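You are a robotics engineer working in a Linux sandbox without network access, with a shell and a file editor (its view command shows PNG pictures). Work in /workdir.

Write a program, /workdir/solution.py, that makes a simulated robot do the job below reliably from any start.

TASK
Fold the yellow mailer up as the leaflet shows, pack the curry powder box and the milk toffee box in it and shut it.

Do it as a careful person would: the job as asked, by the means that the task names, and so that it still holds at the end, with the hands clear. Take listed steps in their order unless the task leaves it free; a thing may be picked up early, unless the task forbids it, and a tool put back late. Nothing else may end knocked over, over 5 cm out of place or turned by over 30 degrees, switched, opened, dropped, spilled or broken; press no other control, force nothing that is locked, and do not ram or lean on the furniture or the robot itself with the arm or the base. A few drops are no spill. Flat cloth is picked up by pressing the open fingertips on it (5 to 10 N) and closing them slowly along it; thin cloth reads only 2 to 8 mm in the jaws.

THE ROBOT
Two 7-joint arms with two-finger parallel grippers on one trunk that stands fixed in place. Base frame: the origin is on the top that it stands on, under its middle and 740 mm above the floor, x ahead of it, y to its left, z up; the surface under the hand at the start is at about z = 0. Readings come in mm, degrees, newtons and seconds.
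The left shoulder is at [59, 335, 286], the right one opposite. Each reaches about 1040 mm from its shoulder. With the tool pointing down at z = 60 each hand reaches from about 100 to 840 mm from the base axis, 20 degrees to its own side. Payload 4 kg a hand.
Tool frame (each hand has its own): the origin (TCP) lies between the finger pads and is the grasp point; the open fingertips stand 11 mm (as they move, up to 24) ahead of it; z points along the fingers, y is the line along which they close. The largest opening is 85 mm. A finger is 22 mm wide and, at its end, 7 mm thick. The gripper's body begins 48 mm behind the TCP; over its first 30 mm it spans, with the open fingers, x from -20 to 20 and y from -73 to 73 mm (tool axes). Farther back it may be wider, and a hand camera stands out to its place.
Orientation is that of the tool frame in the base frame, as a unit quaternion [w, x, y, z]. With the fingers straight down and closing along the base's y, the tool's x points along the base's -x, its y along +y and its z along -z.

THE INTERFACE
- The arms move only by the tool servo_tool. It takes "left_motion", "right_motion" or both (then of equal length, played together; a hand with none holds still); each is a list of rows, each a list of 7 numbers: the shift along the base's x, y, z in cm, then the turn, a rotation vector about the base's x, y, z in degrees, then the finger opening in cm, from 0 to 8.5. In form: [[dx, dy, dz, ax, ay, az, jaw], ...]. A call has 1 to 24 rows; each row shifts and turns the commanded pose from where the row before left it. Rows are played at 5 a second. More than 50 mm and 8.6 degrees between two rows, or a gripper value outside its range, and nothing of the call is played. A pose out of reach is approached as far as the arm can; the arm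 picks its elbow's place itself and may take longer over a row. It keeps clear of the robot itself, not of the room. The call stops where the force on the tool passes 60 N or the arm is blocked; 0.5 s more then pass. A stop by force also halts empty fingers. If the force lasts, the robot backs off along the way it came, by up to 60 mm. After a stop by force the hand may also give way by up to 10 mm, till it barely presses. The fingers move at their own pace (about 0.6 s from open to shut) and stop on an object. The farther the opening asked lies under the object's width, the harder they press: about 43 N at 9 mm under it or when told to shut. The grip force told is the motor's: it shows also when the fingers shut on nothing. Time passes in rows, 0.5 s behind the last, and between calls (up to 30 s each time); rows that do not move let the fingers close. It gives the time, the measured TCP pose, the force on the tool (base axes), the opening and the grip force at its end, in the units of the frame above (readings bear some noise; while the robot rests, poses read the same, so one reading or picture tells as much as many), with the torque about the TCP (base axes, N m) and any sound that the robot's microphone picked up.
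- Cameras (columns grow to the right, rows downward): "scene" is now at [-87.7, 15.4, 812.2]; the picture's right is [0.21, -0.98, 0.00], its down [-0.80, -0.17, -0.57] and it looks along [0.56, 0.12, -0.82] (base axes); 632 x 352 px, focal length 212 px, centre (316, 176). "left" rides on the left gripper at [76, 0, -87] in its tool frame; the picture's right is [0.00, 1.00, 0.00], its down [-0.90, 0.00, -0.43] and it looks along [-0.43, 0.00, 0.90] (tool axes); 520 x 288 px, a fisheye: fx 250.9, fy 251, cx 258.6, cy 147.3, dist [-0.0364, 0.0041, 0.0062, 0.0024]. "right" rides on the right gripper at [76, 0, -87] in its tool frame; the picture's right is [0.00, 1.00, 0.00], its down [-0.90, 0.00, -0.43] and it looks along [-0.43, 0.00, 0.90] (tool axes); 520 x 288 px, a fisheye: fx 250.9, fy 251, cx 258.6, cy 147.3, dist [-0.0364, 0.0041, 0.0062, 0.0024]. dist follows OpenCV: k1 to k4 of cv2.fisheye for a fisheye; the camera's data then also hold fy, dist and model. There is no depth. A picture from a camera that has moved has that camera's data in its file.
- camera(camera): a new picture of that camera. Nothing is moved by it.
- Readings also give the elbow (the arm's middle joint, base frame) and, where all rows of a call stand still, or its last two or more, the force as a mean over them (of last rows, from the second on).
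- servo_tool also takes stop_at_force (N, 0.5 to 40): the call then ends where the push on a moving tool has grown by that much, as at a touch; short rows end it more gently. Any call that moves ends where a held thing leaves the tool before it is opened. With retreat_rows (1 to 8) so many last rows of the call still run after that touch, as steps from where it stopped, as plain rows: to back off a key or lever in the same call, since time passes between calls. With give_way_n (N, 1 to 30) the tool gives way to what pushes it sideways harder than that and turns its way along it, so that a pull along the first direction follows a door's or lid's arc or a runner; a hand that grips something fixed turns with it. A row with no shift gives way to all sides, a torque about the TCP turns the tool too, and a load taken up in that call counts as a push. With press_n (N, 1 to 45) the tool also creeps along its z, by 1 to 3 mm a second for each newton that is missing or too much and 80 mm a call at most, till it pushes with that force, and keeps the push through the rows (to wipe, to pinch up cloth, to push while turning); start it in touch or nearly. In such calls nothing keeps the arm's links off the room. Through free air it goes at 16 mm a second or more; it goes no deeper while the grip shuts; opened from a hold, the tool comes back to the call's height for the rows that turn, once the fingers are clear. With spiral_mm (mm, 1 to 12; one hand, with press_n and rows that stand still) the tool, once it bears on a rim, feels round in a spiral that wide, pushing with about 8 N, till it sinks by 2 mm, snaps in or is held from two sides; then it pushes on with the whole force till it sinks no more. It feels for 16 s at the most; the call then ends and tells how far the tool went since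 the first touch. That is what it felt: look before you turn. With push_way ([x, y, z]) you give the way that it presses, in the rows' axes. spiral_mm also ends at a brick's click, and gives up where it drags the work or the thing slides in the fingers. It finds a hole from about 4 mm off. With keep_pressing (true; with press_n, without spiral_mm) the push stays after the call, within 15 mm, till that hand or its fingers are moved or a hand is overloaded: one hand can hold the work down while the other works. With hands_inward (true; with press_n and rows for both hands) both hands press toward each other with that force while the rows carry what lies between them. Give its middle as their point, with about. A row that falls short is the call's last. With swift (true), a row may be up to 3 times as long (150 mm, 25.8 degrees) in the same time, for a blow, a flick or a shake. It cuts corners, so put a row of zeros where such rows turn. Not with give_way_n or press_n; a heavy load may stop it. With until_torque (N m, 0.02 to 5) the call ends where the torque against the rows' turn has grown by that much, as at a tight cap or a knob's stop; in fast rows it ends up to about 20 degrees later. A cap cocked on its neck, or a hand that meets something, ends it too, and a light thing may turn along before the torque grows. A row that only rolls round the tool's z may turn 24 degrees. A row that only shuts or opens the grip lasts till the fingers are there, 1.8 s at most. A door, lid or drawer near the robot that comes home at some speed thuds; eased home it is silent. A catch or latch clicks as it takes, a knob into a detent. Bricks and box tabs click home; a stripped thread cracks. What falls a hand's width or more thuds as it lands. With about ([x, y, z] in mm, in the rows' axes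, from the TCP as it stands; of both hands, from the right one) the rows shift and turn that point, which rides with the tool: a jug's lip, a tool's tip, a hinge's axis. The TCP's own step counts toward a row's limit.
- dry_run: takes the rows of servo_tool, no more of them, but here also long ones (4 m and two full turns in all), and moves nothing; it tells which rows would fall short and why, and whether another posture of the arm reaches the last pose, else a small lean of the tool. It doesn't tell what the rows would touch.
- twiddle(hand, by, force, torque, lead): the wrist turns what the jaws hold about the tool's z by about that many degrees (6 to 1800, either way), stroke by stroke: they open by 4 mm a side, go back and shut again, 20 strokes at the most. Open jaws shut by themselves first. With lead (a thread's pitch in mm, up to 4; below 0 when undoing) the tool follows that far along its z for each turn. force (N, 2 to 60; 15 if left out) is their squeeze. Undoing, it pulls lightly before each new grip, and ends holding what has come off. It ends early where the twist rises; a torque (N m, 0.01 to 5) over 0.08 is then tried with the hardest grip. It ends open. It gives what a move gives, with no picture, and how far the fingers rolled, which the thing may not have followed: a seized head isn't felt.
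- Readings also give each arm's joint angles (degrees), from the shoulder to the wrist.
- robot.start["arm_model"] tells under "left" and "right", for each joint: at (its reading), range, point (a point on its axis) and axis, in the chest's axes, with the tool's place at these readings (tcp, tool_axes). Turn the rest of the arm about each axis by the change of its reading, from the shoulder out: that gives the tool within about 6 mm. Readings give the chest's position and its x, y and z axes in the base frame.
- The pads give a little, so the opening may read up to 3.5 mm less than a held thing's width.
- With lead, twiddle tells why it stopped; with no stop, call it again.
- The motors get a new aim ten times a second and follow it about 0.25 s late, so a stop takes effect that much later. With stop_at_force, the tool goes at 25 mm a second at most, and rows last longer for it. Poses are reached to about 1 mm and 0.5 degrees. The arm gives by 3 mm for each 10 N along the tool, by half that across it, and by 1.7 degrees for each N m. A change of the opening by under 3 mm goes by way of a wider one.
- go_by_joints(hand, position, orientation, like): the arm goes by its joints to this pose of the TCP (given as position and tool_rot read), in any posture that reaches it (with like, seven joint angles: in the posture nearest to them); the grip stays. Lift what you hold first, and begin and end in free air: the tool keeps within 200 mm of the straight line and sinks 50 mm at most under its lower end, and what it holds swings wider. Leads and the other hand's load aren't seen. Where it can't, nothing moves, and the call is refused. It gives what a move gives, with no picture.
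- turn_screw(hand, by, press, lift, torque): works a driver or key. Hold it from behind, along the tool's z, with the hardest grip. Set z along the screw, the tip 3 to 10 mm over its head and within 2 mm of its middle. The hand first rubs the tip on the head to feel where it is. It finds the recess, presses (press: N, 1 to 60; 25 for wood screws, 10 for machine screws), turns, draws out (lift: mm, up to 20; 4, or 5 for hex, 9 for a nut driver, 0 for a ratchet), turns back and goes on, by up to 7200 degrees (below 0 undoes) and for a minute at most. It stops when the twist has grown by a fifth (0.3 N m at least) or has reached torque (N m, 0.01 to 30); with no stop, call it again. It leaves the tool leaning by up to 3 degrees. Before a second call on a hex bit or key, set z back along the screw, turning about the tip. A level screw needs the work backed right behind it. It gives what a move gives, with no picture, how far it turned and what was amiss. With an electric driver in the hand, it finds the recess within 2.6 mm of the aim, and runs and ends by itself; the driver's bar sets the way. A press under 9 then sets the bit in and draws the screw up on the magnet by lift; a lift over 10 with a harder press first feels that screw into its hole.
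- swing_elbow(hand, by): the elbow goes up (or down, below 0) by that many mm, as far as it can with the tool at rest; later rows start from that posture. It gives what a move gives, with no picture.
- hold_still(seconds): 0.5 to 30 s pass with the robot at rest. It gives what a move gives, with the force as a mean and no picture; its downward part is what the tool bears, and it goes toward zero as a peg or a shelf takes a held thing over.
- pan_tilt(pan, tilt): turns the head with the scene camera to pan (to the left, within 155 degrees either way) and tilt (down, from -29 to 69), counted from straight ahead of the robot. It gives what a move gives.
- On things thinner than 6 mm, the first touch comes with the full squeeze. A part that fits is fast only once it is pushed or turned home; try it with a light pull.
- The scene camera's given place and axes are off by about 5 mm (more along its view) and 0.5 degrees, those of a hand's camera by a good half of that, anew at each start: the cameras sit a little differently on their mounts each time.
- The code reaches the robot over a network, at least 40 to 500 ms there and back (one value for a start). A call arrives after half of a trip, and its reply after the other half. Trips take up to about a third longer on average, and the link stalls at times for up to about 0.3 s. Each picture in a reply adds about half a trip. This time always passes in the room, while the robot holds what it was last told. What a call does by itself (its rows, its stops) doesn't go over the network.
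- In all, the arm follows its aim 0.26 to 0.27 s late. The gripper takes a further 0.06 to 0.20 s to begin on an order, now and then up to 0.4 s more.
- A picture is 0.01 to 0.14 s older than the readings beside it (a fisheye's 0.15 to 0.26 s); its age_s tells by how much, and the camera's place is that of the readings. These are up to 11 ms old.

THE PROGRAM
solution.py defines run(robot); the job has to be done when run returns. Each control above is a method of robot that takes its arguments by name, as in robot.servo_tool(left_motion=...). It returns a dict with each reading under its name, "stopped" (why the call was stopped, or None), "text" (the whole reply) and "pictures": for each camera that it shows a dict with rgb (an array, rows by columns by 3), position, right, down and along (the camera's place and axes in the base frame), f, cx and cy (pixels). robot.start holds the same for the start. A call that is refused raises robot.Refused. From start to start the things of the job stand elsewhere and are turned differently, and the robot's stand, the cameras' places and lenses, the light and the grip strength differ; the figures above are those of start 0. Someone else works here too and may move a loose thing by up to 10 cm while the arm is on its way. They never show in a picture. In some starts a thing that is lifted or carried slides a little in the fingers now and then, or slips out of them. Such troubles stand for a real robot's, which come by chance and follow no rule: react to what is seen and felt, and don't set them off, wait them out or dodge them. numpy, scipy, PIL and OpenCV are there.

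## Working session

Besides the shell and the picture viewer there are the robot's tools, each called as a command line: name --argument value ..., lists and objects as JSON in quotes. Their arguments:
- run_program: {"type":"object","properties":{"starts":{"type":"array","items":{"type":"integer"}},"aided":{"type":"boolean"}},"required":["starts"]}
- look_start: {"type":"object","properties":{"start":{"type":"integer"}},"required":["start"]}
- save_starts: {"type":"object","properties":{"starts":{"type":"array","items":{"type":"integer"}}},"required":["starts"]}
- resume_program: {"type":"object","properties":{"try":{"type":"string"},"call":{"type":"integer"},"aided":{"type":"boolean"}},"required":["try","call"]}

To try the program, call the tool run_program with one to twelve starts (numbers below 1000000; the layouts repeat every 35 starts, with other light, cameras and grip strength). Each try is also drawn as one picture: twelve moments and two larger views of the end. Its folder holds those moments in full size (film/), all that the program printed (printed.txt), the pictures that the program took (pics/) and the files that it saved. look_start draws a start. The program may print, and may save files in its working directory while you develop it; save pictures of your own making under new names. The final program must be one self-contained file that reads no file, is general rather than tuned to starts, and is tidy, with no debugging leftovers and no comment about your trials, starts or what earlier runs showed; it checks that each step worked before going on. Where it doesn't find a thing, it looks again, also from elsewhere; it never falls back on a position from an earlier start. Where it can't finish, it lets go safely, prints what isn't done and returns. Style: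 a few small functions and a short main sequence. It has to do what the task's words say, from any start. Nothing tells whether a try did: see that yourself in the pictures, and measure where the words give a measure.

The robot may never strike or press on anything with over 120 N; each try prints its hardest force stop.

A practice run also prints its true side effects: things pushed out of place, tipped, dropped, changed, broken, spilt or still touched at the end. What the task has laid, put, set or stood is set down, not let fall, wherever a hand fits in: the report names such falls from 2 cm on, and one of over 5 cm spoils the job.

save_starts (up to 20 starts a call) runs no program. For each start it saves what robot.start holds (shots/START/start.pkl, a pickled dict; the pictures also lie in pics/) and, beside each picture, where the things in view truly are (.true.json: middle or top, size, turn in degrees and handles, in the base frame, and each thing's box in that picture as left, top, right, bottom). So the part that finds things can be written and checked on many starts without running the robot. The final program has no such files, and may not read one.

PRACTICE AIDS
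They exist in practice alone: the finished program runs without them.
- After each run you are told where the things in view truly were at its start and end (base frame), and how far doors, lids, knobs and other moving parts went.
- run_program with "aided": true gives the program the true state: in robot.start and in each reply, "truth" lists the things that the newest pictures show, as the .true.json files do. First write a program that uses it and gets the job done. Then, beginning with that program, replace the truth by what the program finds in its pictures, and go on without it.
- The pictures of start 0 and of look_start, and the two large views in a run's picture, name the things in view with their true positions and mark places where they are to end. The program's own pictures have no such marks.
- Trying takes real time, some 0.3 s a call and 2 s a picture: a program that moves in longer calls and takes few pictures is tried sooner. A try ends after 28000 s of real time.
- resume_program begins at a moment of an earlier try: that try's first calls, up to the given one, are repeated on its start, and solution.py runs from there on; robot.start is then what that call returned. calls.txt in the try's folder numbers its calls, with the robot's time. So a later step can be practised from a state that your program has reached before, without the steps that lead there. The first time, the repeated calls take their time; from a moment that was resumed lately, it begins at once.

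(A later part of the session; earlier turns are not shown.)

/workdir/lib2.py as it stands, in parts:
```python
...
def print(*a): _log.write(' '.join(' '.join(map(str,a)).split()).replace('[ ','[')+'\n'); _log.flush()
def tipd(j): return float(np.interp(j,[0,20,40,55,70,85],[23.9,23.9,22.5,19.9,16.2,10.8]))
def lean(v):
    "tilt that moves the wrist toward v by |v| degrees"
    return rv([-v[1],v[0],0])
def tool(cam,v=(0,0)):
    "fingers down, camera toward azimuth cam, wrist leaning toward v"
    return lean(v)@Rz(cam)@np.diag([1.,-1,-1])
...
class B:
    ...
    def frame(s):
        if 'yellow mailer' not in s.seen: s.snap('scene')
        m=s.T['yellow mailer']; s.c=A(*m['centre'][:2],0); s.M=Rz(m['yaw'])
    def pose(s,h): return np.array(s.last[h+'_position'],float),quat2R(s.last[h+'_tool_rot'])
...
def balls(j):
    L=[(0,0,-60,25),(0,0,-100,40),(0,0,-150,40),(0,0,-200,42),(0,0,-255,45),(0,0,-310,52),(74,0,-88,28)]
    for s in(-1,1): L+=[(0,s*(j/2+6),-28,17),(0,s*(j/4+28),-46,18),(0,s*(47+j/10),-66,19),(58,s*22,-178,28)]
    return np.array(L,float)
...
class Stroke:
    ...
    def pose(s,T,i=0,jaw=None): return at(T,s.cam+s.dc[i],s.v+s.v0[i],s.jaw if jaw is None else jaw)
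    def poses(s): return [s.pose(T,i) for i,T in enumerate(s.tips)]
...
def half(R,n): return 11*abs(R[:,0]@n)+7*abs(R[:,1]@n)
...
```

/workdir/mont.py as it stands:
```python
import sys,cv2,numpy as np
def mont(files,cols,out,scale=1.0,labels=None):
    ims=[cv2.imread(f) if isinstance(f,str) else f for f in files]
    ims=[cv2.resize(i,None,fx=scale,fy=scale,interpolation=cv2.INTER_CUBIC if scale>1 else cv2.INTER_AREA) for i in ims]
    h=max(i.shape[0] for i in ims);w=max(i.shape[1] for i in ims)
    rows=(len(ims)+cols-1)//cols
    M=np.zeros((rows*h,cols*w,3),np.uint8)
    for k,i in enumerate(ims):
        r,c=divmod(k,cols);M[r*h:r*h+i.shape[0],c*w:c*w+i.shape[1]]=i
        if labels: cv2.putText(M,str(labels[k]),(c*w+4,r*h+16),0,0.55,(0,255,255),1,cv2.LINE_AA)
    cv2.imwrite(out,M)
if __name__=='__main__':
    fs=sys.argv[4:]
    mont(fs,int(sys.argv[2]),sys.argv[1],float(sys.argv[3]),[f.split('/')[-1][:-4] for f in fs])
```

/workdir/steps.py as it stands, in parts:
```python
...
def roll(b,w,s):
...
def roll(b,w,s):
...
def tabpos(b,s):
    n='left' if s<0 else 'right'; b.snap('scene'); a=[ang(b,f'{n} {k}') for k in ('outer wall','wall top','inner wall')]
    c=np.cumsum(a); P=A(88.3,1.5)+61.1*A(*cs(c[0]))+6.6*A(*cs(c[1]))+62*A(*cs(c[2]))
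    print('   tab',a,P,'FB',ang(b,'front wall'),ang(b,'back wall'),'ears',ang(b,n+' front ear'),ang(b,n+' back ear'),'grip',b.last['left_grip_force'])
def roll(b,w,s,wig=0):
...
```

View /workdir/v/a.png

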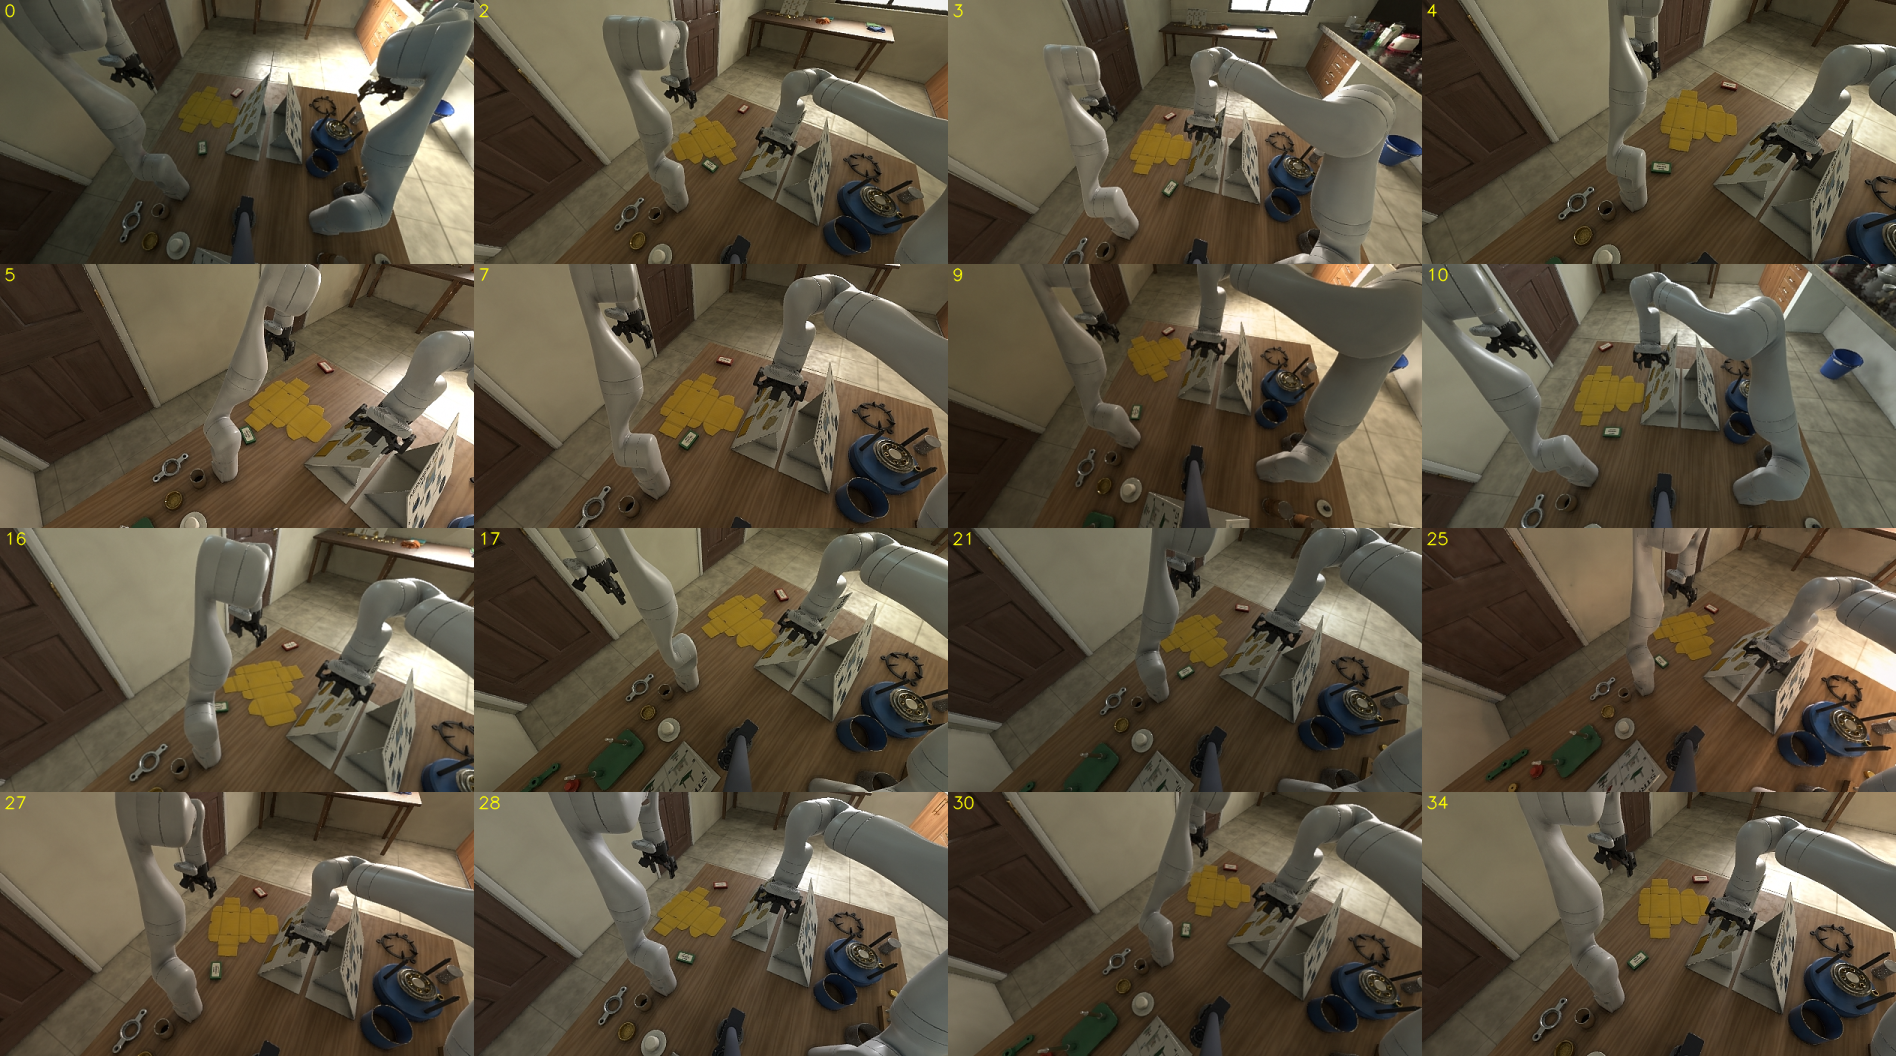

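View /workdir/v/b.png

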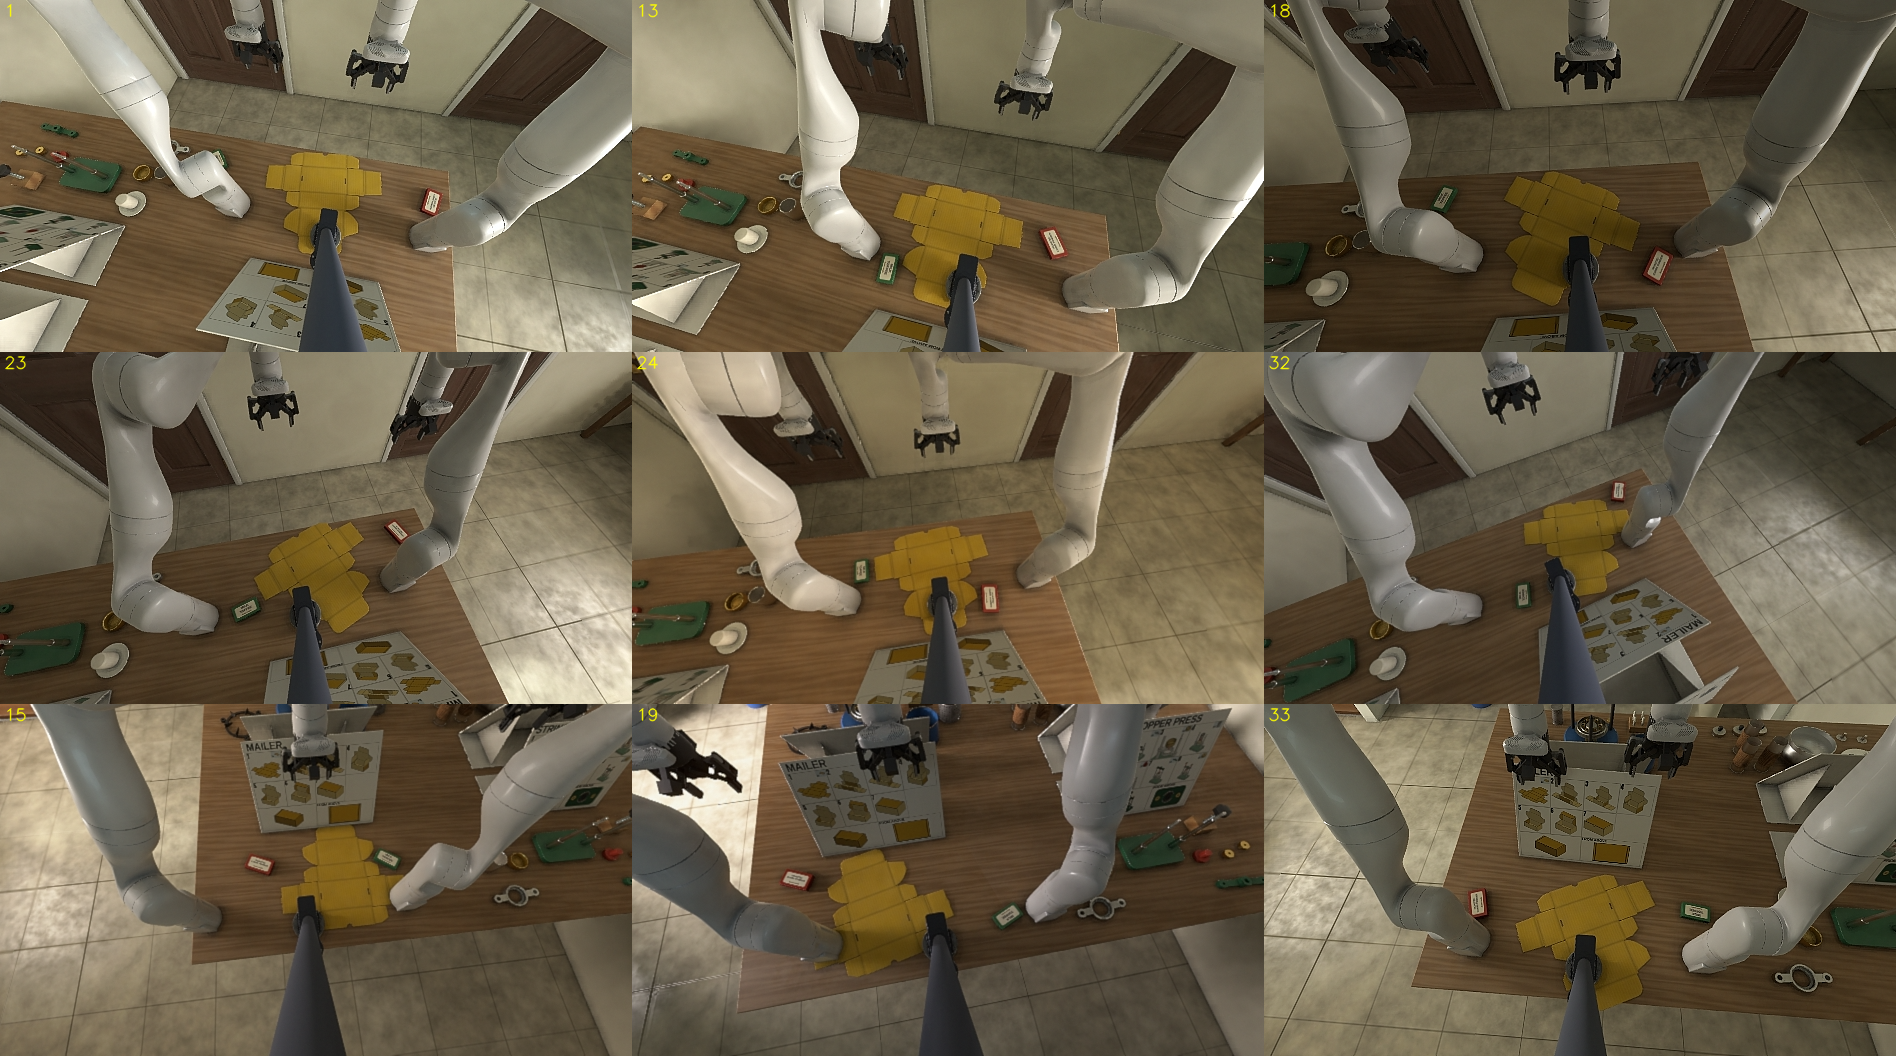

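```bash
cd /workdir && python - <<'E'
import pickle,cv2,numpy as np
from mont import mont
ims=[]
for s,c in [(0,'scene'),(25,'scene'),(24,'scene'),(19,'scene'),(5,'left'),(0,'left'),(24,'right'),(15,'right')]:
    p=pickle.load(open(f'shots/{s}/start.pkl','rb'))['pictures'][c]; im=p['rgb']; r,g,b=cv2.GaussianBlur(im.astype(np.float32),(0,0),0.8).transpose(2,0,1)
    y=(g-b)/(g+b+10); red=(r-g)/(r+g+10)
    f=lambda v,m: cv2.applyColorMap(np.clip(v/m*255,0,255).astype(np.uint8),cv2.COLORMAP_JET)
    ims+=[cv2.resize(x,(520,288)) for x in (im[...,::-1].copy(),f(y,1),f(red+0.1,0.5))]
mont(ims,6,'v/a.png',0.62)
print(p.keys()); print(pickle.load(open('shots/0/start.pkl','rb')).keys())
E
```

```text
dict_keys(['position', 'right', 'down', 'along', 'f', 'cx', 'cy', 'fy', 'dist', 'model', 'age_s', 'rgb'])
dict_keys(['stopped', 'text', 'time', 'left_position', 'left_tool_rot', 'left_ft_force', 'left_ft_torque', 'left_opening', 'left_grip_force', 'left_joint angles', 'left_elbow', 'right_position', 'right_tool_rot', 'right_ft_force', 'right_ft_torque', 'right_opening', 'right_grip_force', 'right_joint angles', 'right_elbow', 'chest position', 'chest axes', 'head pan, tilt', 'pictures', 'arm_model'])
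```

View /workdir/v/a.png

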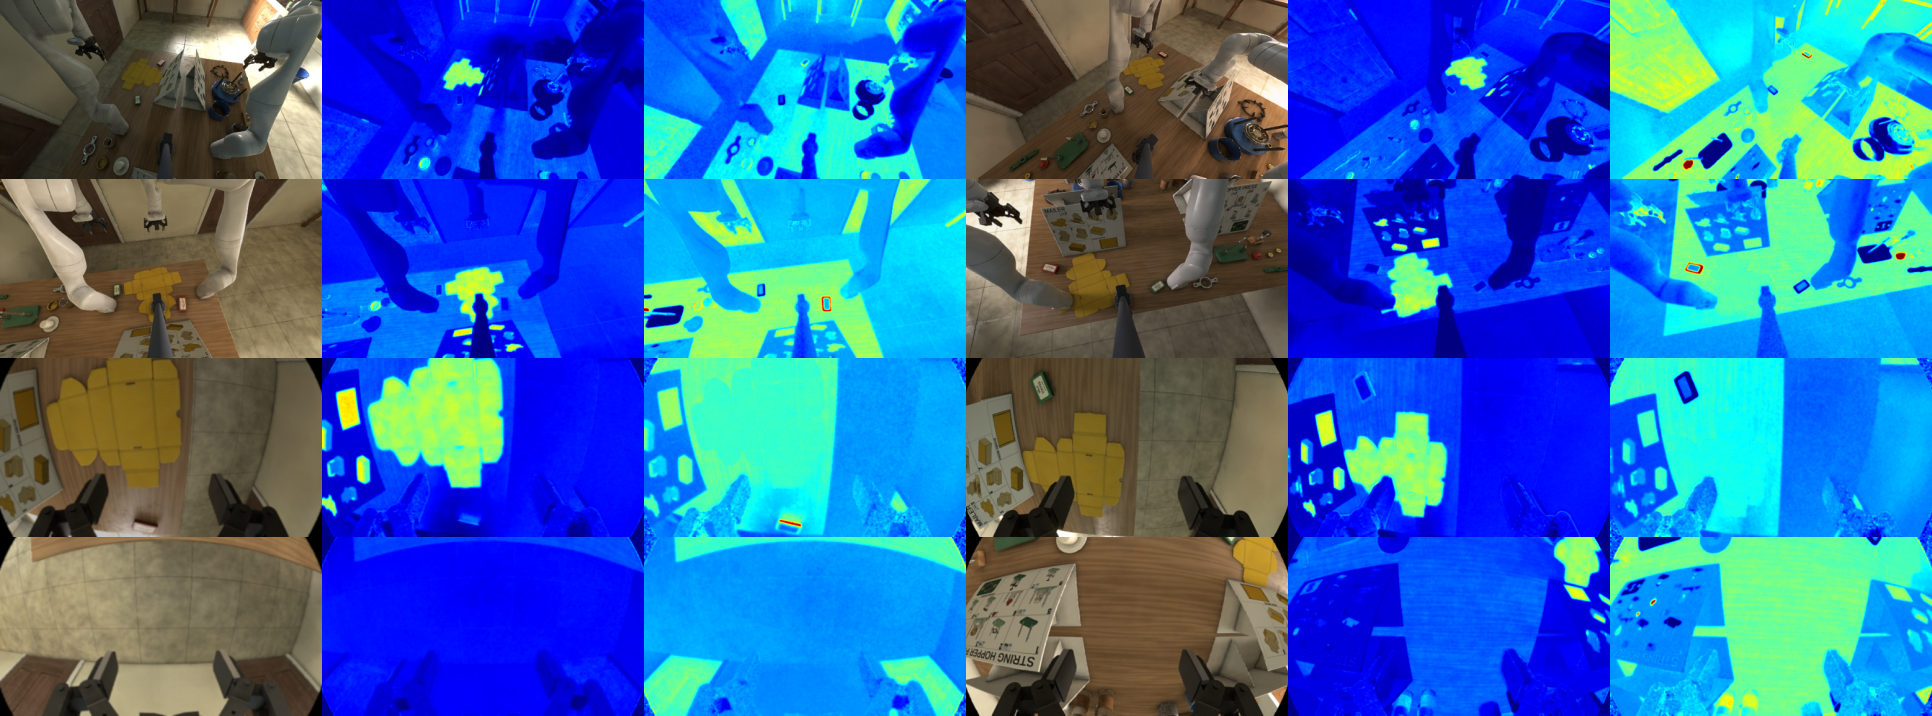

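```bash
mkdir -p /workdir/src && cd /workdir/src && cat > p1_model.py <<'E'
"""Fold a flat mailer blank into a box, pack two goods in it and shut it.

Lengths are in mm, angles in degrees, forces in N. A place is (x, y, yaw) on the table. A hand pose is
(x, y, z of the fingertips, lean of the wrist toward x and y, bearing of the hand's camera, opening).
Work on the mailer is laid out in its own frame: origin under the middle of its base, y toward the lid,
x toward side +1.
"""
import itertools
import re

import cv2
import numpy as np
from scipy import ndimage, sparse
from scipy.spatial.transform import Rotation

X, Y, Z = np.eye(3)
HANDS = ('left', 'right')
OTHER = {'left': 'right', 'right': 'left'}
SIDES = (1, -1)


class Trouble(Exception):
    """A step did not work."""


# ---------------------------------------------------------------- geometry

def vec(*values):
    return np.array(values, float)


def norm(v):
    return np.linalg.norm(v, axis=-1)


def unit(v):
    return v / (norm(v)[..., None] + 1e-9)


def dot(a, b):
    return (a * b).sum(-1)


def wrap(angle):
    return (angle + 180) % 360 - 180


def bearing(v):
    return np.degrees(np.arctan2(v[..., 1], v[..., 0]))


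def heading(angle):
    return np.stack([np.cos(np.radians(angle)), np.sin(np.radians(angle))], -1)


def turn(rotation_vector):
    return cv2.Rodrigues(np.radians(rotation_vector))[0]


def spun(v, angle):
    """The plane vectors v turned by angle."""
    c, s = np.moveaxis(heading(angle), -1, 0)
    return np.stack([c * v[..., 0] - s * v[..., 1], s * v[..., 0] + c * v[..., 1]], -1)


def placed(place, points):
    """Points or hand poses, given in the frame of place, in the base frame."""
    place, points = np.asarray(place, float), np.asarray(points, float)
    out = points + 0 * place[..., :1]
    out[..., :2] = place[..., :2] + spun(points, place[..., 2])
    if out.shape[-1] == 7:
        out[..., 3:5] = spun(points[..., 3:5], place[..., 2])
        out[..., 5] += place[..., 2]
    return out


def inverse(place):
    return np.r_[-spun(place, -place[2]), -place[2]]


def between(points, step):
    """The line through points, cut into pieces no longer than step."""
    points = np.asarray(points, float)
    return np.concatenate([np.linspace(a, b, int(norm(b - a) / step) + 2)[1:] for a, b in zip(points, points[1:])])


def gap(centres, radii, balls):
    """Least clearance between the balls (..., n, 3) of these radii and the balls (..., m, 4)."""
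    a, b = centres.astype(np.float32), balls.astype(np.float32)
    square = dot(a, a)[..., None] + dot(b[..., :3], b[..., :3])[..., None, :] - 2 * a @ np.swapaxes(b[..., :3], -1, -2)
    return ((np.sqrt(np.abs(square)) - b[..., None, :, 3]).min(-1) - radii).min(-1)


# ---------------------------------------------------------------- the mailer

HALF = 1.5  # half the card's thickness


def both_ways(half):
    return half + [(-x, y) for x, y in half[::-1]]


def blank():
    """Each panel of the flat blank: its parent, a point of its crease, the way out from it, its outline."""
    panels = {
        'base': (None, None, None, both_ways([(88.3, -51.5), (88.3, 51.5)])),
        'front': ('base', (0, -51.5), -Y, both_ways([(85, -51.5), (85, -113), (10, -113), (7, -106), (1, -103)])),
        'back': ('base', (0, 51.5), Y, both_ways([(85, 51.5), (85, 112.5)])),
        'lid': ('back', (0, 112.5), Y, both_ways([(77, 112.5), (77, 212)])),
        'tuck': ('lid', (0, 212), Y, both_ways([(73, 212), (73, 246), (70, 256), (63, 263), (53, 266)])),
    }
    ear = [(85, 54), (133, 54), (133, 97), (110, 111), (85, 111)]
    wing = [(77, 114), (95, 119), (110, 130), (122, 146), (130, 162), (130, 185), (77, 204)]
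    for s in SIDES:
        for name, parent, crease, outline in (
                ('front ear', 'front', 85, [(x, -y) for x, y in ear]),
                ('back ear', 'back', 85, ear),
                ('wing', 'lid', 77, wing),
                ('outer', 'base', 88.3, [(88.3, -53), (149.4, -53), (149.4, 53), (88.3, 53)]),
                ('top', ('outer', s), 149.4, [(149.4, -48), (156, -48), (156, 48), (149.4, 48)]),
                ('inner', ('top', s), 156, [(156, -48), (215, -46), (215, 46), (156, 48)])):
            panels[name, s] = (parent, (s * crease, 0), s * X, [(s * x, y) for x, y in outline])
    return panels


def rim_of(outline, step=6):
    """Points along an outline, and the outward normals there."""
    outline = np.array(outline, float)
    points = between(np.r_[outline, outline[:1]], step)
    along = points - np.roll(points, 1, 0)
    normals = spun(unit(along), -90) * np.sign(cv2.contourArea(outline.astype(np.float32), True))
    return np.c_[points, 0 * points[:, 0]], np.c_[normals, 0 * points[:, 0]], np.c_[along, 0 * points[:, 0]]


def area_of(outline, step=16):
    """Points spread over a panel, up to its rim."""
    outline = np.array(outline, np.float32)
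    low, high = outline.min(0), outline.max(0)
    grid = itertools.product(*[np.linspace(a, b, int((b - a) / step) + 2) for a, b in zip(low, high)])
    return np.array([(x, y, 0) for x, y in grid if cv2.pointPolygonTest(outline, (float(x), float(y)), True) > -4])


PANELS = blank()
CREASES = list(PANELS)[1:]
RIMS = {name: rim_of(panel[3]) for name, panel in PANELS.items()}
AREAS = {name: area_of(panel[3]) for name, panel in PANELS.items()}


def panel_frames(folds, place=(0, 0, 0)):
    """For each panel the turn and shift that take it from the flat blank to where these folds put it."""
    frames = {'base': (turn(place[2] * Z), vec(place[0], place[1], HALF))}
    for name in CREASES:
        parent, (x, y), out, _ = PANELS[name]
        R, shift = frames[parent]
        own = R @ turn(vec(out[1], -out[0], 0) * folds[name])
        frames[name] = (own, shift + (R - own) @ vec(x, y, 0))
    return frames


def card_points(folds):
    return np.concatenate([AREAS[name] @ R.T + shift for name, (R, shift) in panel_frames(folds).items()])


def card_balls(folds):
    """The parts of the card that stand up, as small balls."""
    points = card_points(folds)
    points = np.r_[points[points[:, 2] > 12], [(0, 0, -99)]]
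    return np.c_[points, np.full(len(points), 3.0)]


# ---------------------------------------------------------------- the arms

SHOULDER = {'left': vec(60, 335, 286), 'right': vec(60, -335, 286)}
UPPER_ARM, FOREARM, WRIST_TO_TCP = 421, 314, 310
# Balls round a hand: x, y, z from the TCP, radius, and what y gains per mm of opening. Fingertips come first.
HAND_BALLS = np.array(
    [(0, s * 3, 8, 12, s / 2) for s in SIDES]
    + [(x, s * y, z, r, s * k) for s in SIDES
       for x, y, z, r, k in ((0, 7, -28, 17, 0.5), (0, 28, -46, 17, 0.25), (0, 45, -66, 18, 0.1), (58, 22, -178, 28, 0))]
    + [(0, 0, -68, 22, 0), (0, 0, -100, 40, 0), (74, 0, -88, 28, 0), (0, 0, -150, 40, 0), (0, 0, -200, 42, 0),
       (0, 0, -255, 45, 0), (0, 0, -310, 52, 0)])
ON_HAND = len(HAND_BALLS)
RADII = np.r_[HAND_BALLS[:, 3], [48] * 7]


def tip_ahead(opening):
    return np.interp(opening, [20, 40, 55, 70, 85], [23.9, 22.5, 19.9, 16.2, 10.8])


def tool_axes(poses):
    """The tool's x, y and z axes in these poses."""
    lean = np.radians(norm(poses[..., 3:5]))[..., None]
    toward, camera = unit(poses[..., 3:5]), heading(poses[..., 5])
    part = dot(camera, toward)[..., None]
    x = np.concatenate([camera + (np.cos(lean) - 1) * part * toward, -np.sin(lean) * part], -1)
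    z = -np.concatenate([np.sin(lean) * toward, np.cos(lean)], -1)
    return x, np.cross(z, x), z


def tcp_of(pose):
    x, y, z = tool_axes(pose)
    return pose[:3] - tip_ahead(pose[6]) * z, np.stack([x, y, z], -1)


def pose_of(tcp, R, opening):
    lean = -unit(R[:2, 2]) * np.degrees(np.arccos(np.clip(-R[2, 2], -1, 1)))
    camera = bearing(turn(vec(lean[1], -lean[0], 0)) @ R[:, 0])
    return np.r_[tcp + tip_ahead(opening) * R[:, 2], lean, camera, opening]


def arm_balls(hand, poses):
    """Centres of the balls round hand and arm, with the elbow up, and how far the joints are from their ends."""
    x, y, z = tool_axes(poses)
    tcp = poses[..., :3] - tip_ahead(poses[..., 6:]) * z
    local = HAND_BALLS[:, :3] + (poses[..., 6:] * HAND_BALLS[:, 4])[..., None] * Y
    wrist = tcp - WRIST_TO_TCP * z
    out = wrist - SHOULDER[hand]
    reach, out = norm(out), unit(out)
    span = np.clip(reach, 200, 733)[..., None]
    along = (UPPER_ARM ** 2 - FOREARM ** 2 + span ** 2) / (2 * span)
    elbow = SHOULDER[hand] + out * along + unit(Z - out * out[..., 2:]) * np.sqrt(UPPER_ARM ** 2 - along ** 2)
    links = [wrist + t * (elbow - wrist) for t in (0.25, 0.5, 0.75, 1)]
    links += [elbow + t * (SHOULDER[hand] - elbow) for t in (0.22, 0.45, 0.7)]
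    centres = np.concatenate([tcp[..., None, :] + local @ np.stack([x, y, z], -2), np.stack(links, -2)], -2)

    forearm, across = unit(wrist - elbow), unit(np.cross(Z, out))
    bend = np.degrees(np.arccos(np.clip(dot(forearm, z), -1, 1)))
    aside, inward = dot(z, across), dot(z, np.cross(across, forearm))
    level = across - (aside / (1 + dot(forearm, z)))[..., None] * (forearm + z)
    twist = np.degrees(np.arctan2(dot(level, x), -dot(level, y)))
    swivel = np.degrees(np.arctan2(aside * np.sign(inward), np.abs(inward) + 0.3))
    slack = np.minimum.reduce([reach - 252, 722 - reach, 2 * (113 - bend), 165 - np.abs(twist),
                               170 - np.abs(twist + swivel)])
    return centres, slack, twist
E
cd /workdir && python - <<'E'
exec(open('src/p1_model.py').read())
import pickle,glob
np.set_printoptions(precision=0,suppress=True,linewidth=200)
for s in (0,2,3,5,1,15,19,24):
    st=pickle.load(open(f'shots/{s}/start.pkl','rb'))
    for h in HANDS:
        q=st[h+'_tool_rot']; R=Rotation.from_quat([*q[1:],q[0]]).as_matrix(); p=pose_of(np.array(st[h+'_position']),R,85)
        assert np.abs(tcp_of(p)[1]-R).max()<1e-5
        c,sl,tw=arm_balls(h,p); print(s,h[0],p,'slack %.0f tw %.0f'%(sl,tw),np.array(st[h+'_joint angles']),c[ON_HAND+3],np.array(st[h+'_elbow']))
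print(len(card_points({c:0 for c in CREASES})), sum(len(r[0]) for r in RIMS.values()))
E
```

```text
0 l [380. 543. 332.  -0.  -0. 180.  85.] slack 18 tw 147 [ -12.   10.   27.   90.   -5.   81. -141.] [120. 374. 701.] [132. 353. 698.]
0 r [ 520. -450.  309.   -0.   -0.  180.   85.] slack -1 tw -166 [  20.   31.   61.   77.  -26.   88. -142.] [ 218. -374.  674.] [ 267. -264.  646.]
2 l [368. 508. 313.  -0.  -0. 180.  85.] slack 14 tw 151 [  -9.    6.   25.   97.   -3.   77. -146.] [101. 358. 704.] [109. 343. 704.]
2 r [372.  54. 267.  -0.  -0. 180.  85.] slack 36 tw 129 [ 49.  27.  -4.  77.   2.  76. 128.] [ 180. -184.  660.] [ 189. -193.  658.]
3 l [455. 599. 256.  -0.  -0. 180.  85.] slack 19 tw 146 [ -18.   26.   26.   83.  -12.   74. -135.] [206. 432. 669.] [233. 390. 666.]
3 r [369.  72. 331.  -0.  -0. 180.  85.] slack 38 tw 127 [ 54.  27.   4.  64.  -2.  88. 129.] [ 179. -178.  658.] [ 177. -178.  660.]
5 l [483. 499. 269.  -0.  -0. 180.  85.] slack 6 tw 159 [   6.   24.   42.   86.  -16.   76. -143.] [202. 390. 679.] [237. 320. 671.]
5 r [374.  39. 287.  -0.  -0. 180.  85.] slack 35 tw 130 [ 50.  25.   0.  76.  -0.  79. 131.] [ 176. -197.  667.] [ 178. -198.  669.]
1 l [459. 291. 249.  -0.  -0. 180.  85.] slack -9 tw -174 [-42.  34. -75.  96.  34.  77. 141.] [172. 323. 692.] [230. 490. 635.]
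1 r [372. -54. 316.  -0.  -0. 180.  85.] slack 27 tw 138 [ 35.  15.  -8.  85.   2.  80. 136.] [ 143. -260.  692.] [ 153. -274.  692.]
15 l [373. -51. 246.  -0.  -0. 180.  85.] slack 36 tw -129 [ 48.  27.  -3.  80.   2.  73. 128.] [184. 182. 658.] [193. 188. 659.]
15 r [ 399. -596.  331.   -0.   -0.  180.   85.] slack 23 tw -142 [ -26.   16.   17.   81.   -5.   83. -137.] [ 152. -406.  691.] [ 164. -388.  688.]
19 l [420. 465. 276.  -0.  -0. 180.  85.] slack 5 tw 160 [  19.   15.   51.   98.  -12.   73. -146.] [141. 364. 698.] [171. 303. 692.]
19 r [375.  33. 297.  -0.  -0. 180.  85.] slack 34 tw 131 [ 50.  24.   2.  76.  -1.  80. 132.] [ 173. -202.  669.] [ 172. -203.  668.]
24 l [494. 323. 254.  -0.  -0. 180.  85.] slack -13 tw -178 [  39.   26.   57.   92.  -22.   74. -158.] [199. 331. 683.] [212. 217. 660.]
24 r [457. -48. 247.  -0.  -0. 180.  85.] slack 21 tw 144 [ 22.  28. -21.  81.  10.  73. 136.] [ 214. -224.  662.] [ 243. -260.  660.]
699 951
```

```bash
cd /workdir/src && cat > p2_room.py <<'E'


# ---------------------------------------------------------------- pictures and the room

def project(picture, points):
    """Pixel positions of points; those behind the camera land far outside."""
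    local = (points - picture['position']) @ np.array([picture['right'], picture['down'], picture['along']]).T
    aside = norm(local[..., :2]) + 1e-9
    angle = np.minimum(np.arctan2(aside, local[..., 2]), 1.5)
    if picture.get('model') == 'fisheye':
        radius = angle * np.polyval([*picture['dist'][::-1], 1], angle ** 2)
    else:
        radius = np.tan(angle)
    focal = vec(picture['f'], picture.get('fy', picture['f']))
    return local[..., :2] * (radius / aside)[..., None] * focal + (picture['cx'], picture['cy'])


def sample(image, pixels, outside=np.nan):
    """The image's values at these pixel positions."""
    rows = np.reshape(pixels, (-1, pixels.shape[-2], 2)).astype(np.float32)
    values = cv2.remap(image.astype(np.float32), rows, None, cv2.INTER_LINEAR, borderValue=(outside,) * 4)
    return values.reshape(pixels.shape[:-1] + image.shape[2:])


def with_colours(picture, camera):
    """The picture with its yellowness and redness, which change little with the light; NaN outside the lens."""
    r, g, b = cv2.GaussianBlur(picture['rgb'].astype(np.float32), (0, 0), 0.7).transpose(2, 0, 1)
    rows, columns = np.indices(r.shape)
    dark = np.hypot(columns - picture['cx'], rows - picture['cy']) > (255 if 'dist' in picture else 999)
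    blind = np.where(dark, np.nan, 0).astype(np.float32)
    return dict(picture, camera=camera, position=np.array(picture['position'], float), bright=r + g + b + blind,
                yellow=(g - b) / (g + b + 10) + blind, red=(r - g) / (r + g + 10) + blind)


CELL = 10
CORNER = vec(-400, -900, 0)
GROUND = CORNER + CELL * np.stack([*np.indices((146, 181)), np.zeros((146, 181))], -1)
TALL = 290  # what is taken for the height of things whose top can't be told
POSTS = [(0, 0, 50, 60), (10, 0, 58, 160), (-45, 0, 60, 900), (60, 335, 48, 340), (60, -335, 48, 340)]
YELLOW = 0.36


def lookup(grid, points):
    """A ground grid's values at these points."""
    index = np.rint((points[..., :grid.ndim] - CORNER[:grid.ndim]) / CELL).astype(int)
    return grid[tuple(np.moveaxis(np.clip(index, 0, np.array(grid.shape) - 1), -1, 0))]


def bare_wood(picture, region):
    """Pixels that show the table top or the card, going by the colour that prevails in a region of the ground."""
    redness = sample(picture['red'], project(picture, GROUND))[region]
    if np.isfinite(redness).sum() < 150:
        return np.zeros(picture['red'].shape, bool)
    excess = picture['red'] - np.nanpercentile(redness, 75)
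    glare = np.clip(picture['bright'] / np.nanmedian(picture['bright']) - 1.3, 0, 1)
    return (excess > -0.055 - 0.03 * glare) & (excess < 0.08)


def find_table(pictures, seed):
    """The table top as a ground mask: the hull of the wood round the seed."""
    region = norm(GROUND[..., :2] - seed[:2]) < 350
    for _ in range(2):
        wood = sum(sample(bare_wood(p, region), project(p, GROUND), 0) > 0.5 for p in pictures) > 0
        labels = ndimage.label(ndimage.binary_opening(wood, iterations=2))[0]
        top = labels == np.bincount(labels[region & (labels > 0)]).argmax()
        hull = cv2.convexHull(cv2.findNonZero(top.astype(np.uint8)))
        region = cv2.fillConvexPoly(np.zeros(top.shape, np.uint8), hull, 1) > 0
    return region


def find_heights(pictures, table):
    """How high things may stand on each ground cell: up to where some picture sees the table through it."""
    heights = np.where(table, TALL, 0.0)
    for picture in pictures:
        wood, eye = bare_wood(picture, table), picture['position']
        for z in range(0, int(min(TALL, eye[2] - 30)), CELL):
            on_table = lookup(table, eye + (GROUND + z * Z - eye) * eye[2] / (eye[2] - z))
            through = on_table & (sample(wood, project(picture, GROUND + z * Z), 0) > 0.5)
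            heights[through] = np.minimum(heights[through], z)
    heights[~ndimage.binary_erosion(table, iterations=2)] = 0
    return ndimage.grey_opening(heights, 2)


class Room:
    """Distances to the table's edge, to the things on it and to the robot's posts."""

    def __init__(self, table, heights):
        self.table, self.heights = table, heights
        self.inside = CELL * (ndimage.distance_transform_edt(table) - ndimage.distance_transform_edt(~table))
        things, everything = heights > 0, heights.copy()
        for x, y, radius, top in POSTS:
            off = norm(GROUND[..., :2] - (x, y))
            things &= off > radius + 25
            everything[off < radius] = np.maximum(everything[off < radius], top)
        self.from_things = CELL * (ndimage.distance_transform_edt(~things) - 0.5)
        solid = everything[..., None] > CELL * np.arange(75)
        self.from_all = CELL * (ndimage.distance_transform_edt(~solid) - ndimage.distance_transform_edt(solid) - 0.5)
E
cat > p4_hand.py <<'E'


# ---------------------------------------------------------------- moving a hand

def clearance(room, hand, poses):
    """The balls of an arm in these base frame poses, the room left to its joints and to things, and its twist."""
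    centres, slack, twist = arm_balls(hand, poses)
    free = (lookup(room.from_all, centres[..., :-3, :]) - RADII[:-3]).min(-1) - 4
    above = (centres[..., 2:, 2] - RADII[2:]).min(-1) + 5
    return centres, np.minimum.reduce([slack, free, above]), twist


def find_route(room, hand, start, goal, obstacles, radii):
    """Two poses to pass on the way from start to goal, and by how much the way is tighter than its ends."""
    def judge(vias):
        ends = np.broadcast_to([start, goal], (len(vias), 2, 7))
        knots = np.concatenate([ends[:, :1], vias, ends[:, 1:]], 1)
        legs = np.diff(knots, axis=1)
        poses = (knots[:, :3, None] + legs[:, :, None] * np.linspace(0, 1, 10)[:, None]).reshape(len(vias), -1, 7)
        centres, slack, _ = clearance(room, hand, poses)
        slack = np.minimum.reduce([slack, poses[..., 2] - 5, gap(centres[..., :-3, :], radii[:-3], obstacles)])
        length = np.maximum(norm(legs[..., :3]), 5 * norm(legs[..., 3:6])).sum(-1) + norm(legs[..., :3]).sum(-1) / 4
        return (np.maximum(0, 25 - slack) ** 2).sum(-1) + length, slack.min(-1), slack[0, [0, -1]].min()

    random = np.random.default_rng(0)
    vias = np.array([[start + t * (goal - start), goal + t * (start - goal)] for t in (0, 0.15, 0.33) for _ in range(6)])
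    vias[..., 2] = np.maximum(vias[..., 2], np.tile([0, 110, 170, 240, 310, 380], 3)[:, None])
    vias[:, 0, 6], vias[:, 1, 6] = start[6], goal[6]
    for spread in (1, 1, 0.7, 0.5, 0.3, 1, 0.6, 0.3, 0):
        cost, least, at_ends = judge(vias)
        order = np.argsort(cost)
        best, shortfall = vias[order[0]], min(at_ends, 15) - least[order[0]]
        if shortfall < 1:
            break
        noise = random.normal(size=(90, 2, 7)) * vec(90, 90, 70, 10, 10, 25, 0) * spread
        vias = np.r_[vias[order[:6]], np.tile(vias[order[:6]], (15, 1, 1)) + noise]
    return best, shortfall


class Hand:
    """One arm. Poses and forces go in and out in the mailer's frame."""

    def __init__(self, job, name):
        self.job, self.name = job, name
        self.jaw = min(85, self.read('opening'))
        self.aim = self.measured()
        self.busy = False  # it holds the mailer
        self.loaded = False  # it carries a good

    @property
    def other(self):
        return self.job.hands[OTHER[self.name]]

    def read(self, what):
        return np.array(self.job.reading[f'{self.name}_{what}'], float)

    def measured(self):
        w, *axis = self.read('tool_rot')
        return pose_of(self.read('position'), Rotation.from_quat([*axis, w]).as_matrix(), self.jaw)

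    def pose(self):
        return placed(inverse(self.job.place), self.measured())

    def force(self):
        return placed((0, 0, -self.job.place[2]), self.read('ft_force'))

    def balls(self):
        poses = self.measured()
        poses[6] = self.read('opening')
        return np.c_[arm_balls(self.name, poses)[0], RADII]

    def target(self):
        """The pose that the hand was last told; a free hand is simply taken to be there."""
        if norm(self.force()) < 2.5:
            self.aim = self.measured()
        return placed(inverse(self.job.place), self.aim)

    def move(self, *poses, step=40, **options):
        """Go through the poses in rows of at most step. Tells whether a touch that was asked for ended the move."""
        path = placed(self.job.place, np.array([self.target(), *poses]))
        path[1:, 5] += 360 * np.round((path[0, 5] - path[1, 5]) / 360)
        rows = []
        for a, b in zip(path, path[1:]):
            d = b - a
            shift = norm(d[:3]) + abs(tip_ahead(b[6]) - tip_ahead(a[6]))
            count = int(max(shift / step, (norm(d[3:5]) + abs(d[5])) / 8)) + 1
            rows += [(a + d * i / count, b[6]) for i in range(1, count + 1)]
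        while rows:
            self.job.reading = self.job.robot.servo_tool(**{self.name + '_motion': self.motion(rows[:24])}, **options)
            stopped = self.job.reading['stopped']
            done = int(re.search(r'row (\d+)|$', stopped)[1] or 1) if stopped else 24
            (self.aim, self.jaw), rows = rows[:done][-1], rows[done:]
            if stopped or options or 'out of reach' in self.job.reading['text']:
                self.aim = self.measured()
            if stopped and 'left the tool' not in stopped:
                if 'stop_at_force' in options:
                    return True
                raise Trouble(f'the {self.name} arm was stopped: {stopped}')
        return False

    def motion(self, rows):
        frames = [tcp_of(pose) for pose in (self.aim, *(pose for pose, _ in rows))]
        return [[*map(float, (q - p) / 10), *map(float, Rotation.from_matrix(S @ R.T).as_rotvec(degrees=True)),
                 float(jaw) / 10] for (p, R), (q, S), (_, jaw) in zip(frames, frames[1:], rows)]

    def shift(self, by, **options):
        return self.move(self.target() + np.r_[by, 0, 0, 0, 0], **options)

    def grip(self, jaw, rows=3, **options):
        """Change the opening with the hand standing still."""
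        tcp, R = tcp_of(self.target())
        self.move(*[pose_of(tcp, R, jaw)] * rows, **options)

    def touch(self, depth, force=3):
        return self.shift(-depth * Z, step=5, stop_at_force=force)

    def press(self, force, jaw=None, rows=5, **options):
        self.grip(self.jaw if jaw is None else jaw, rows, press_n=force, push_way=[0.0, 0.0, -1.0], **options)

    def travel(self, goal):
        """Go to a pose through free air, round the card, the other arm and the things in the room."""
        vias, shortfall = self.route(goal)
        if shortfall > 5 and not self.other.busy and not self.other.parked():
            self.other.park()
            vias, shortfall = self.route(goal)
        if shortfall > 22:
            raise Trouble(f'no free way for the {self.name} hand')
        self.move(*vias)
        self.raise_elbow()
        if norm(self.pose()[:3] - goal[:3]) > 4:
            self.move(goal)
        if norm(self.pose()[:3] - goal[:3]) > 8:
            raise Trouble(f'the {self.name} hand did not get where it should')

    def route(self, goal):
        start, goal = self.measured(), placed(self.job.place, goal)
        centres, _, (twist, last_twist) = arm_balls(self.name, np.array([start, goal]))
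        if abs(twist) > 120:
            twist += 360 * np.round((self.read('joint angles')[6] * -np.sign(SHOULDER[self.name][1]) - twist) / 360)
        swing = wrap(np.diff(bearing(centres[:, ON_HAND - 1] - SHOULDER[self.name]))[0])
        goal[5] += 360 * np.round((start[5] + swing + last_twist - twist - goal[5]) / 360)
        card = card_balls(self.job.folds)
        card[:, :3] = placed(self.job.place, card[:, :3])
        radii = np.r_[RADII[:2] + 35 * self.loaded, RADII[2:]]
        obstacles = np.r_[card, self.other.balls() + 16 * np.eye(4)[3]]
        vias, shortfall = find_route(self.job.room, self.name, start, goal, obstacles, radii)
        return placed(inverse(self.job.place), np.array([start, *vias, goal])), shortfall

    def raise_elbow(self):
        if norm(self.balls()[ON_HAND + 3, :3] - self.read('elbow')) > 55:
            self.job.reading = self.job.robot.swing_elbow(hand=self.name, by=200.0)

    def home(self):
        s = np.sign(SHOULDER[self.name][1])
        return vec(150, s * 680, 335, 0, 0, s * 75, self.jaw if self.loaded else 85)

    def parked(self):
        return norm(self.measured()[:3] - self.home()[:3]) < 20

    def park(self):
        self.busy = True
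        try:
            if not self.parked():
                self.travel(placed(inverse(self.job.place), self.home()))
        finally:
            self.busy = False
E
cat > /tmp/t.py <<'E'
exec(open('/workdir/src/p1_model.py').read())
np.set_printoptions(precision=0,suppress=True,linewidth=200)
for p in ([600,335,20,0,25,40,0],[600,335,20,0,-25,40,0],[560,335,20,20,25,-100,0],[380,335,20,-10,25,-100,0]):
    p=vec(*p); c,sl,tw=arm_balls('left',p); x,y,z=tool_axes(p); f=unit(c[ON_HAND-1]-c[ON_HAND+3]); m=unit(np.cross(f,z))
    out=unit(c[ON_HAND-1]-SHOULDER['left']); ac=unit(np.cross(Z,out)); sw=np.degrees(np.arctan2(z@ac,z@np.cross(ac,f)))
    print('twist %.0f exact %.0f swivel %.0f inward %.2f'%(tw,np.degrees(np.arctan2(m@x,-m@y)),sw,z@np.cross(ac,f)))
E
python /tmp/t.py
```

```text
twist 36 exact 6 swivel -30 inward 0.72
twist 44 exact 74 swivel 30 inward 0.72
twist -101 exact -120 swivel -20 inward 0.93
twist -126 exact 168 swivel -66 inward 0.20
```

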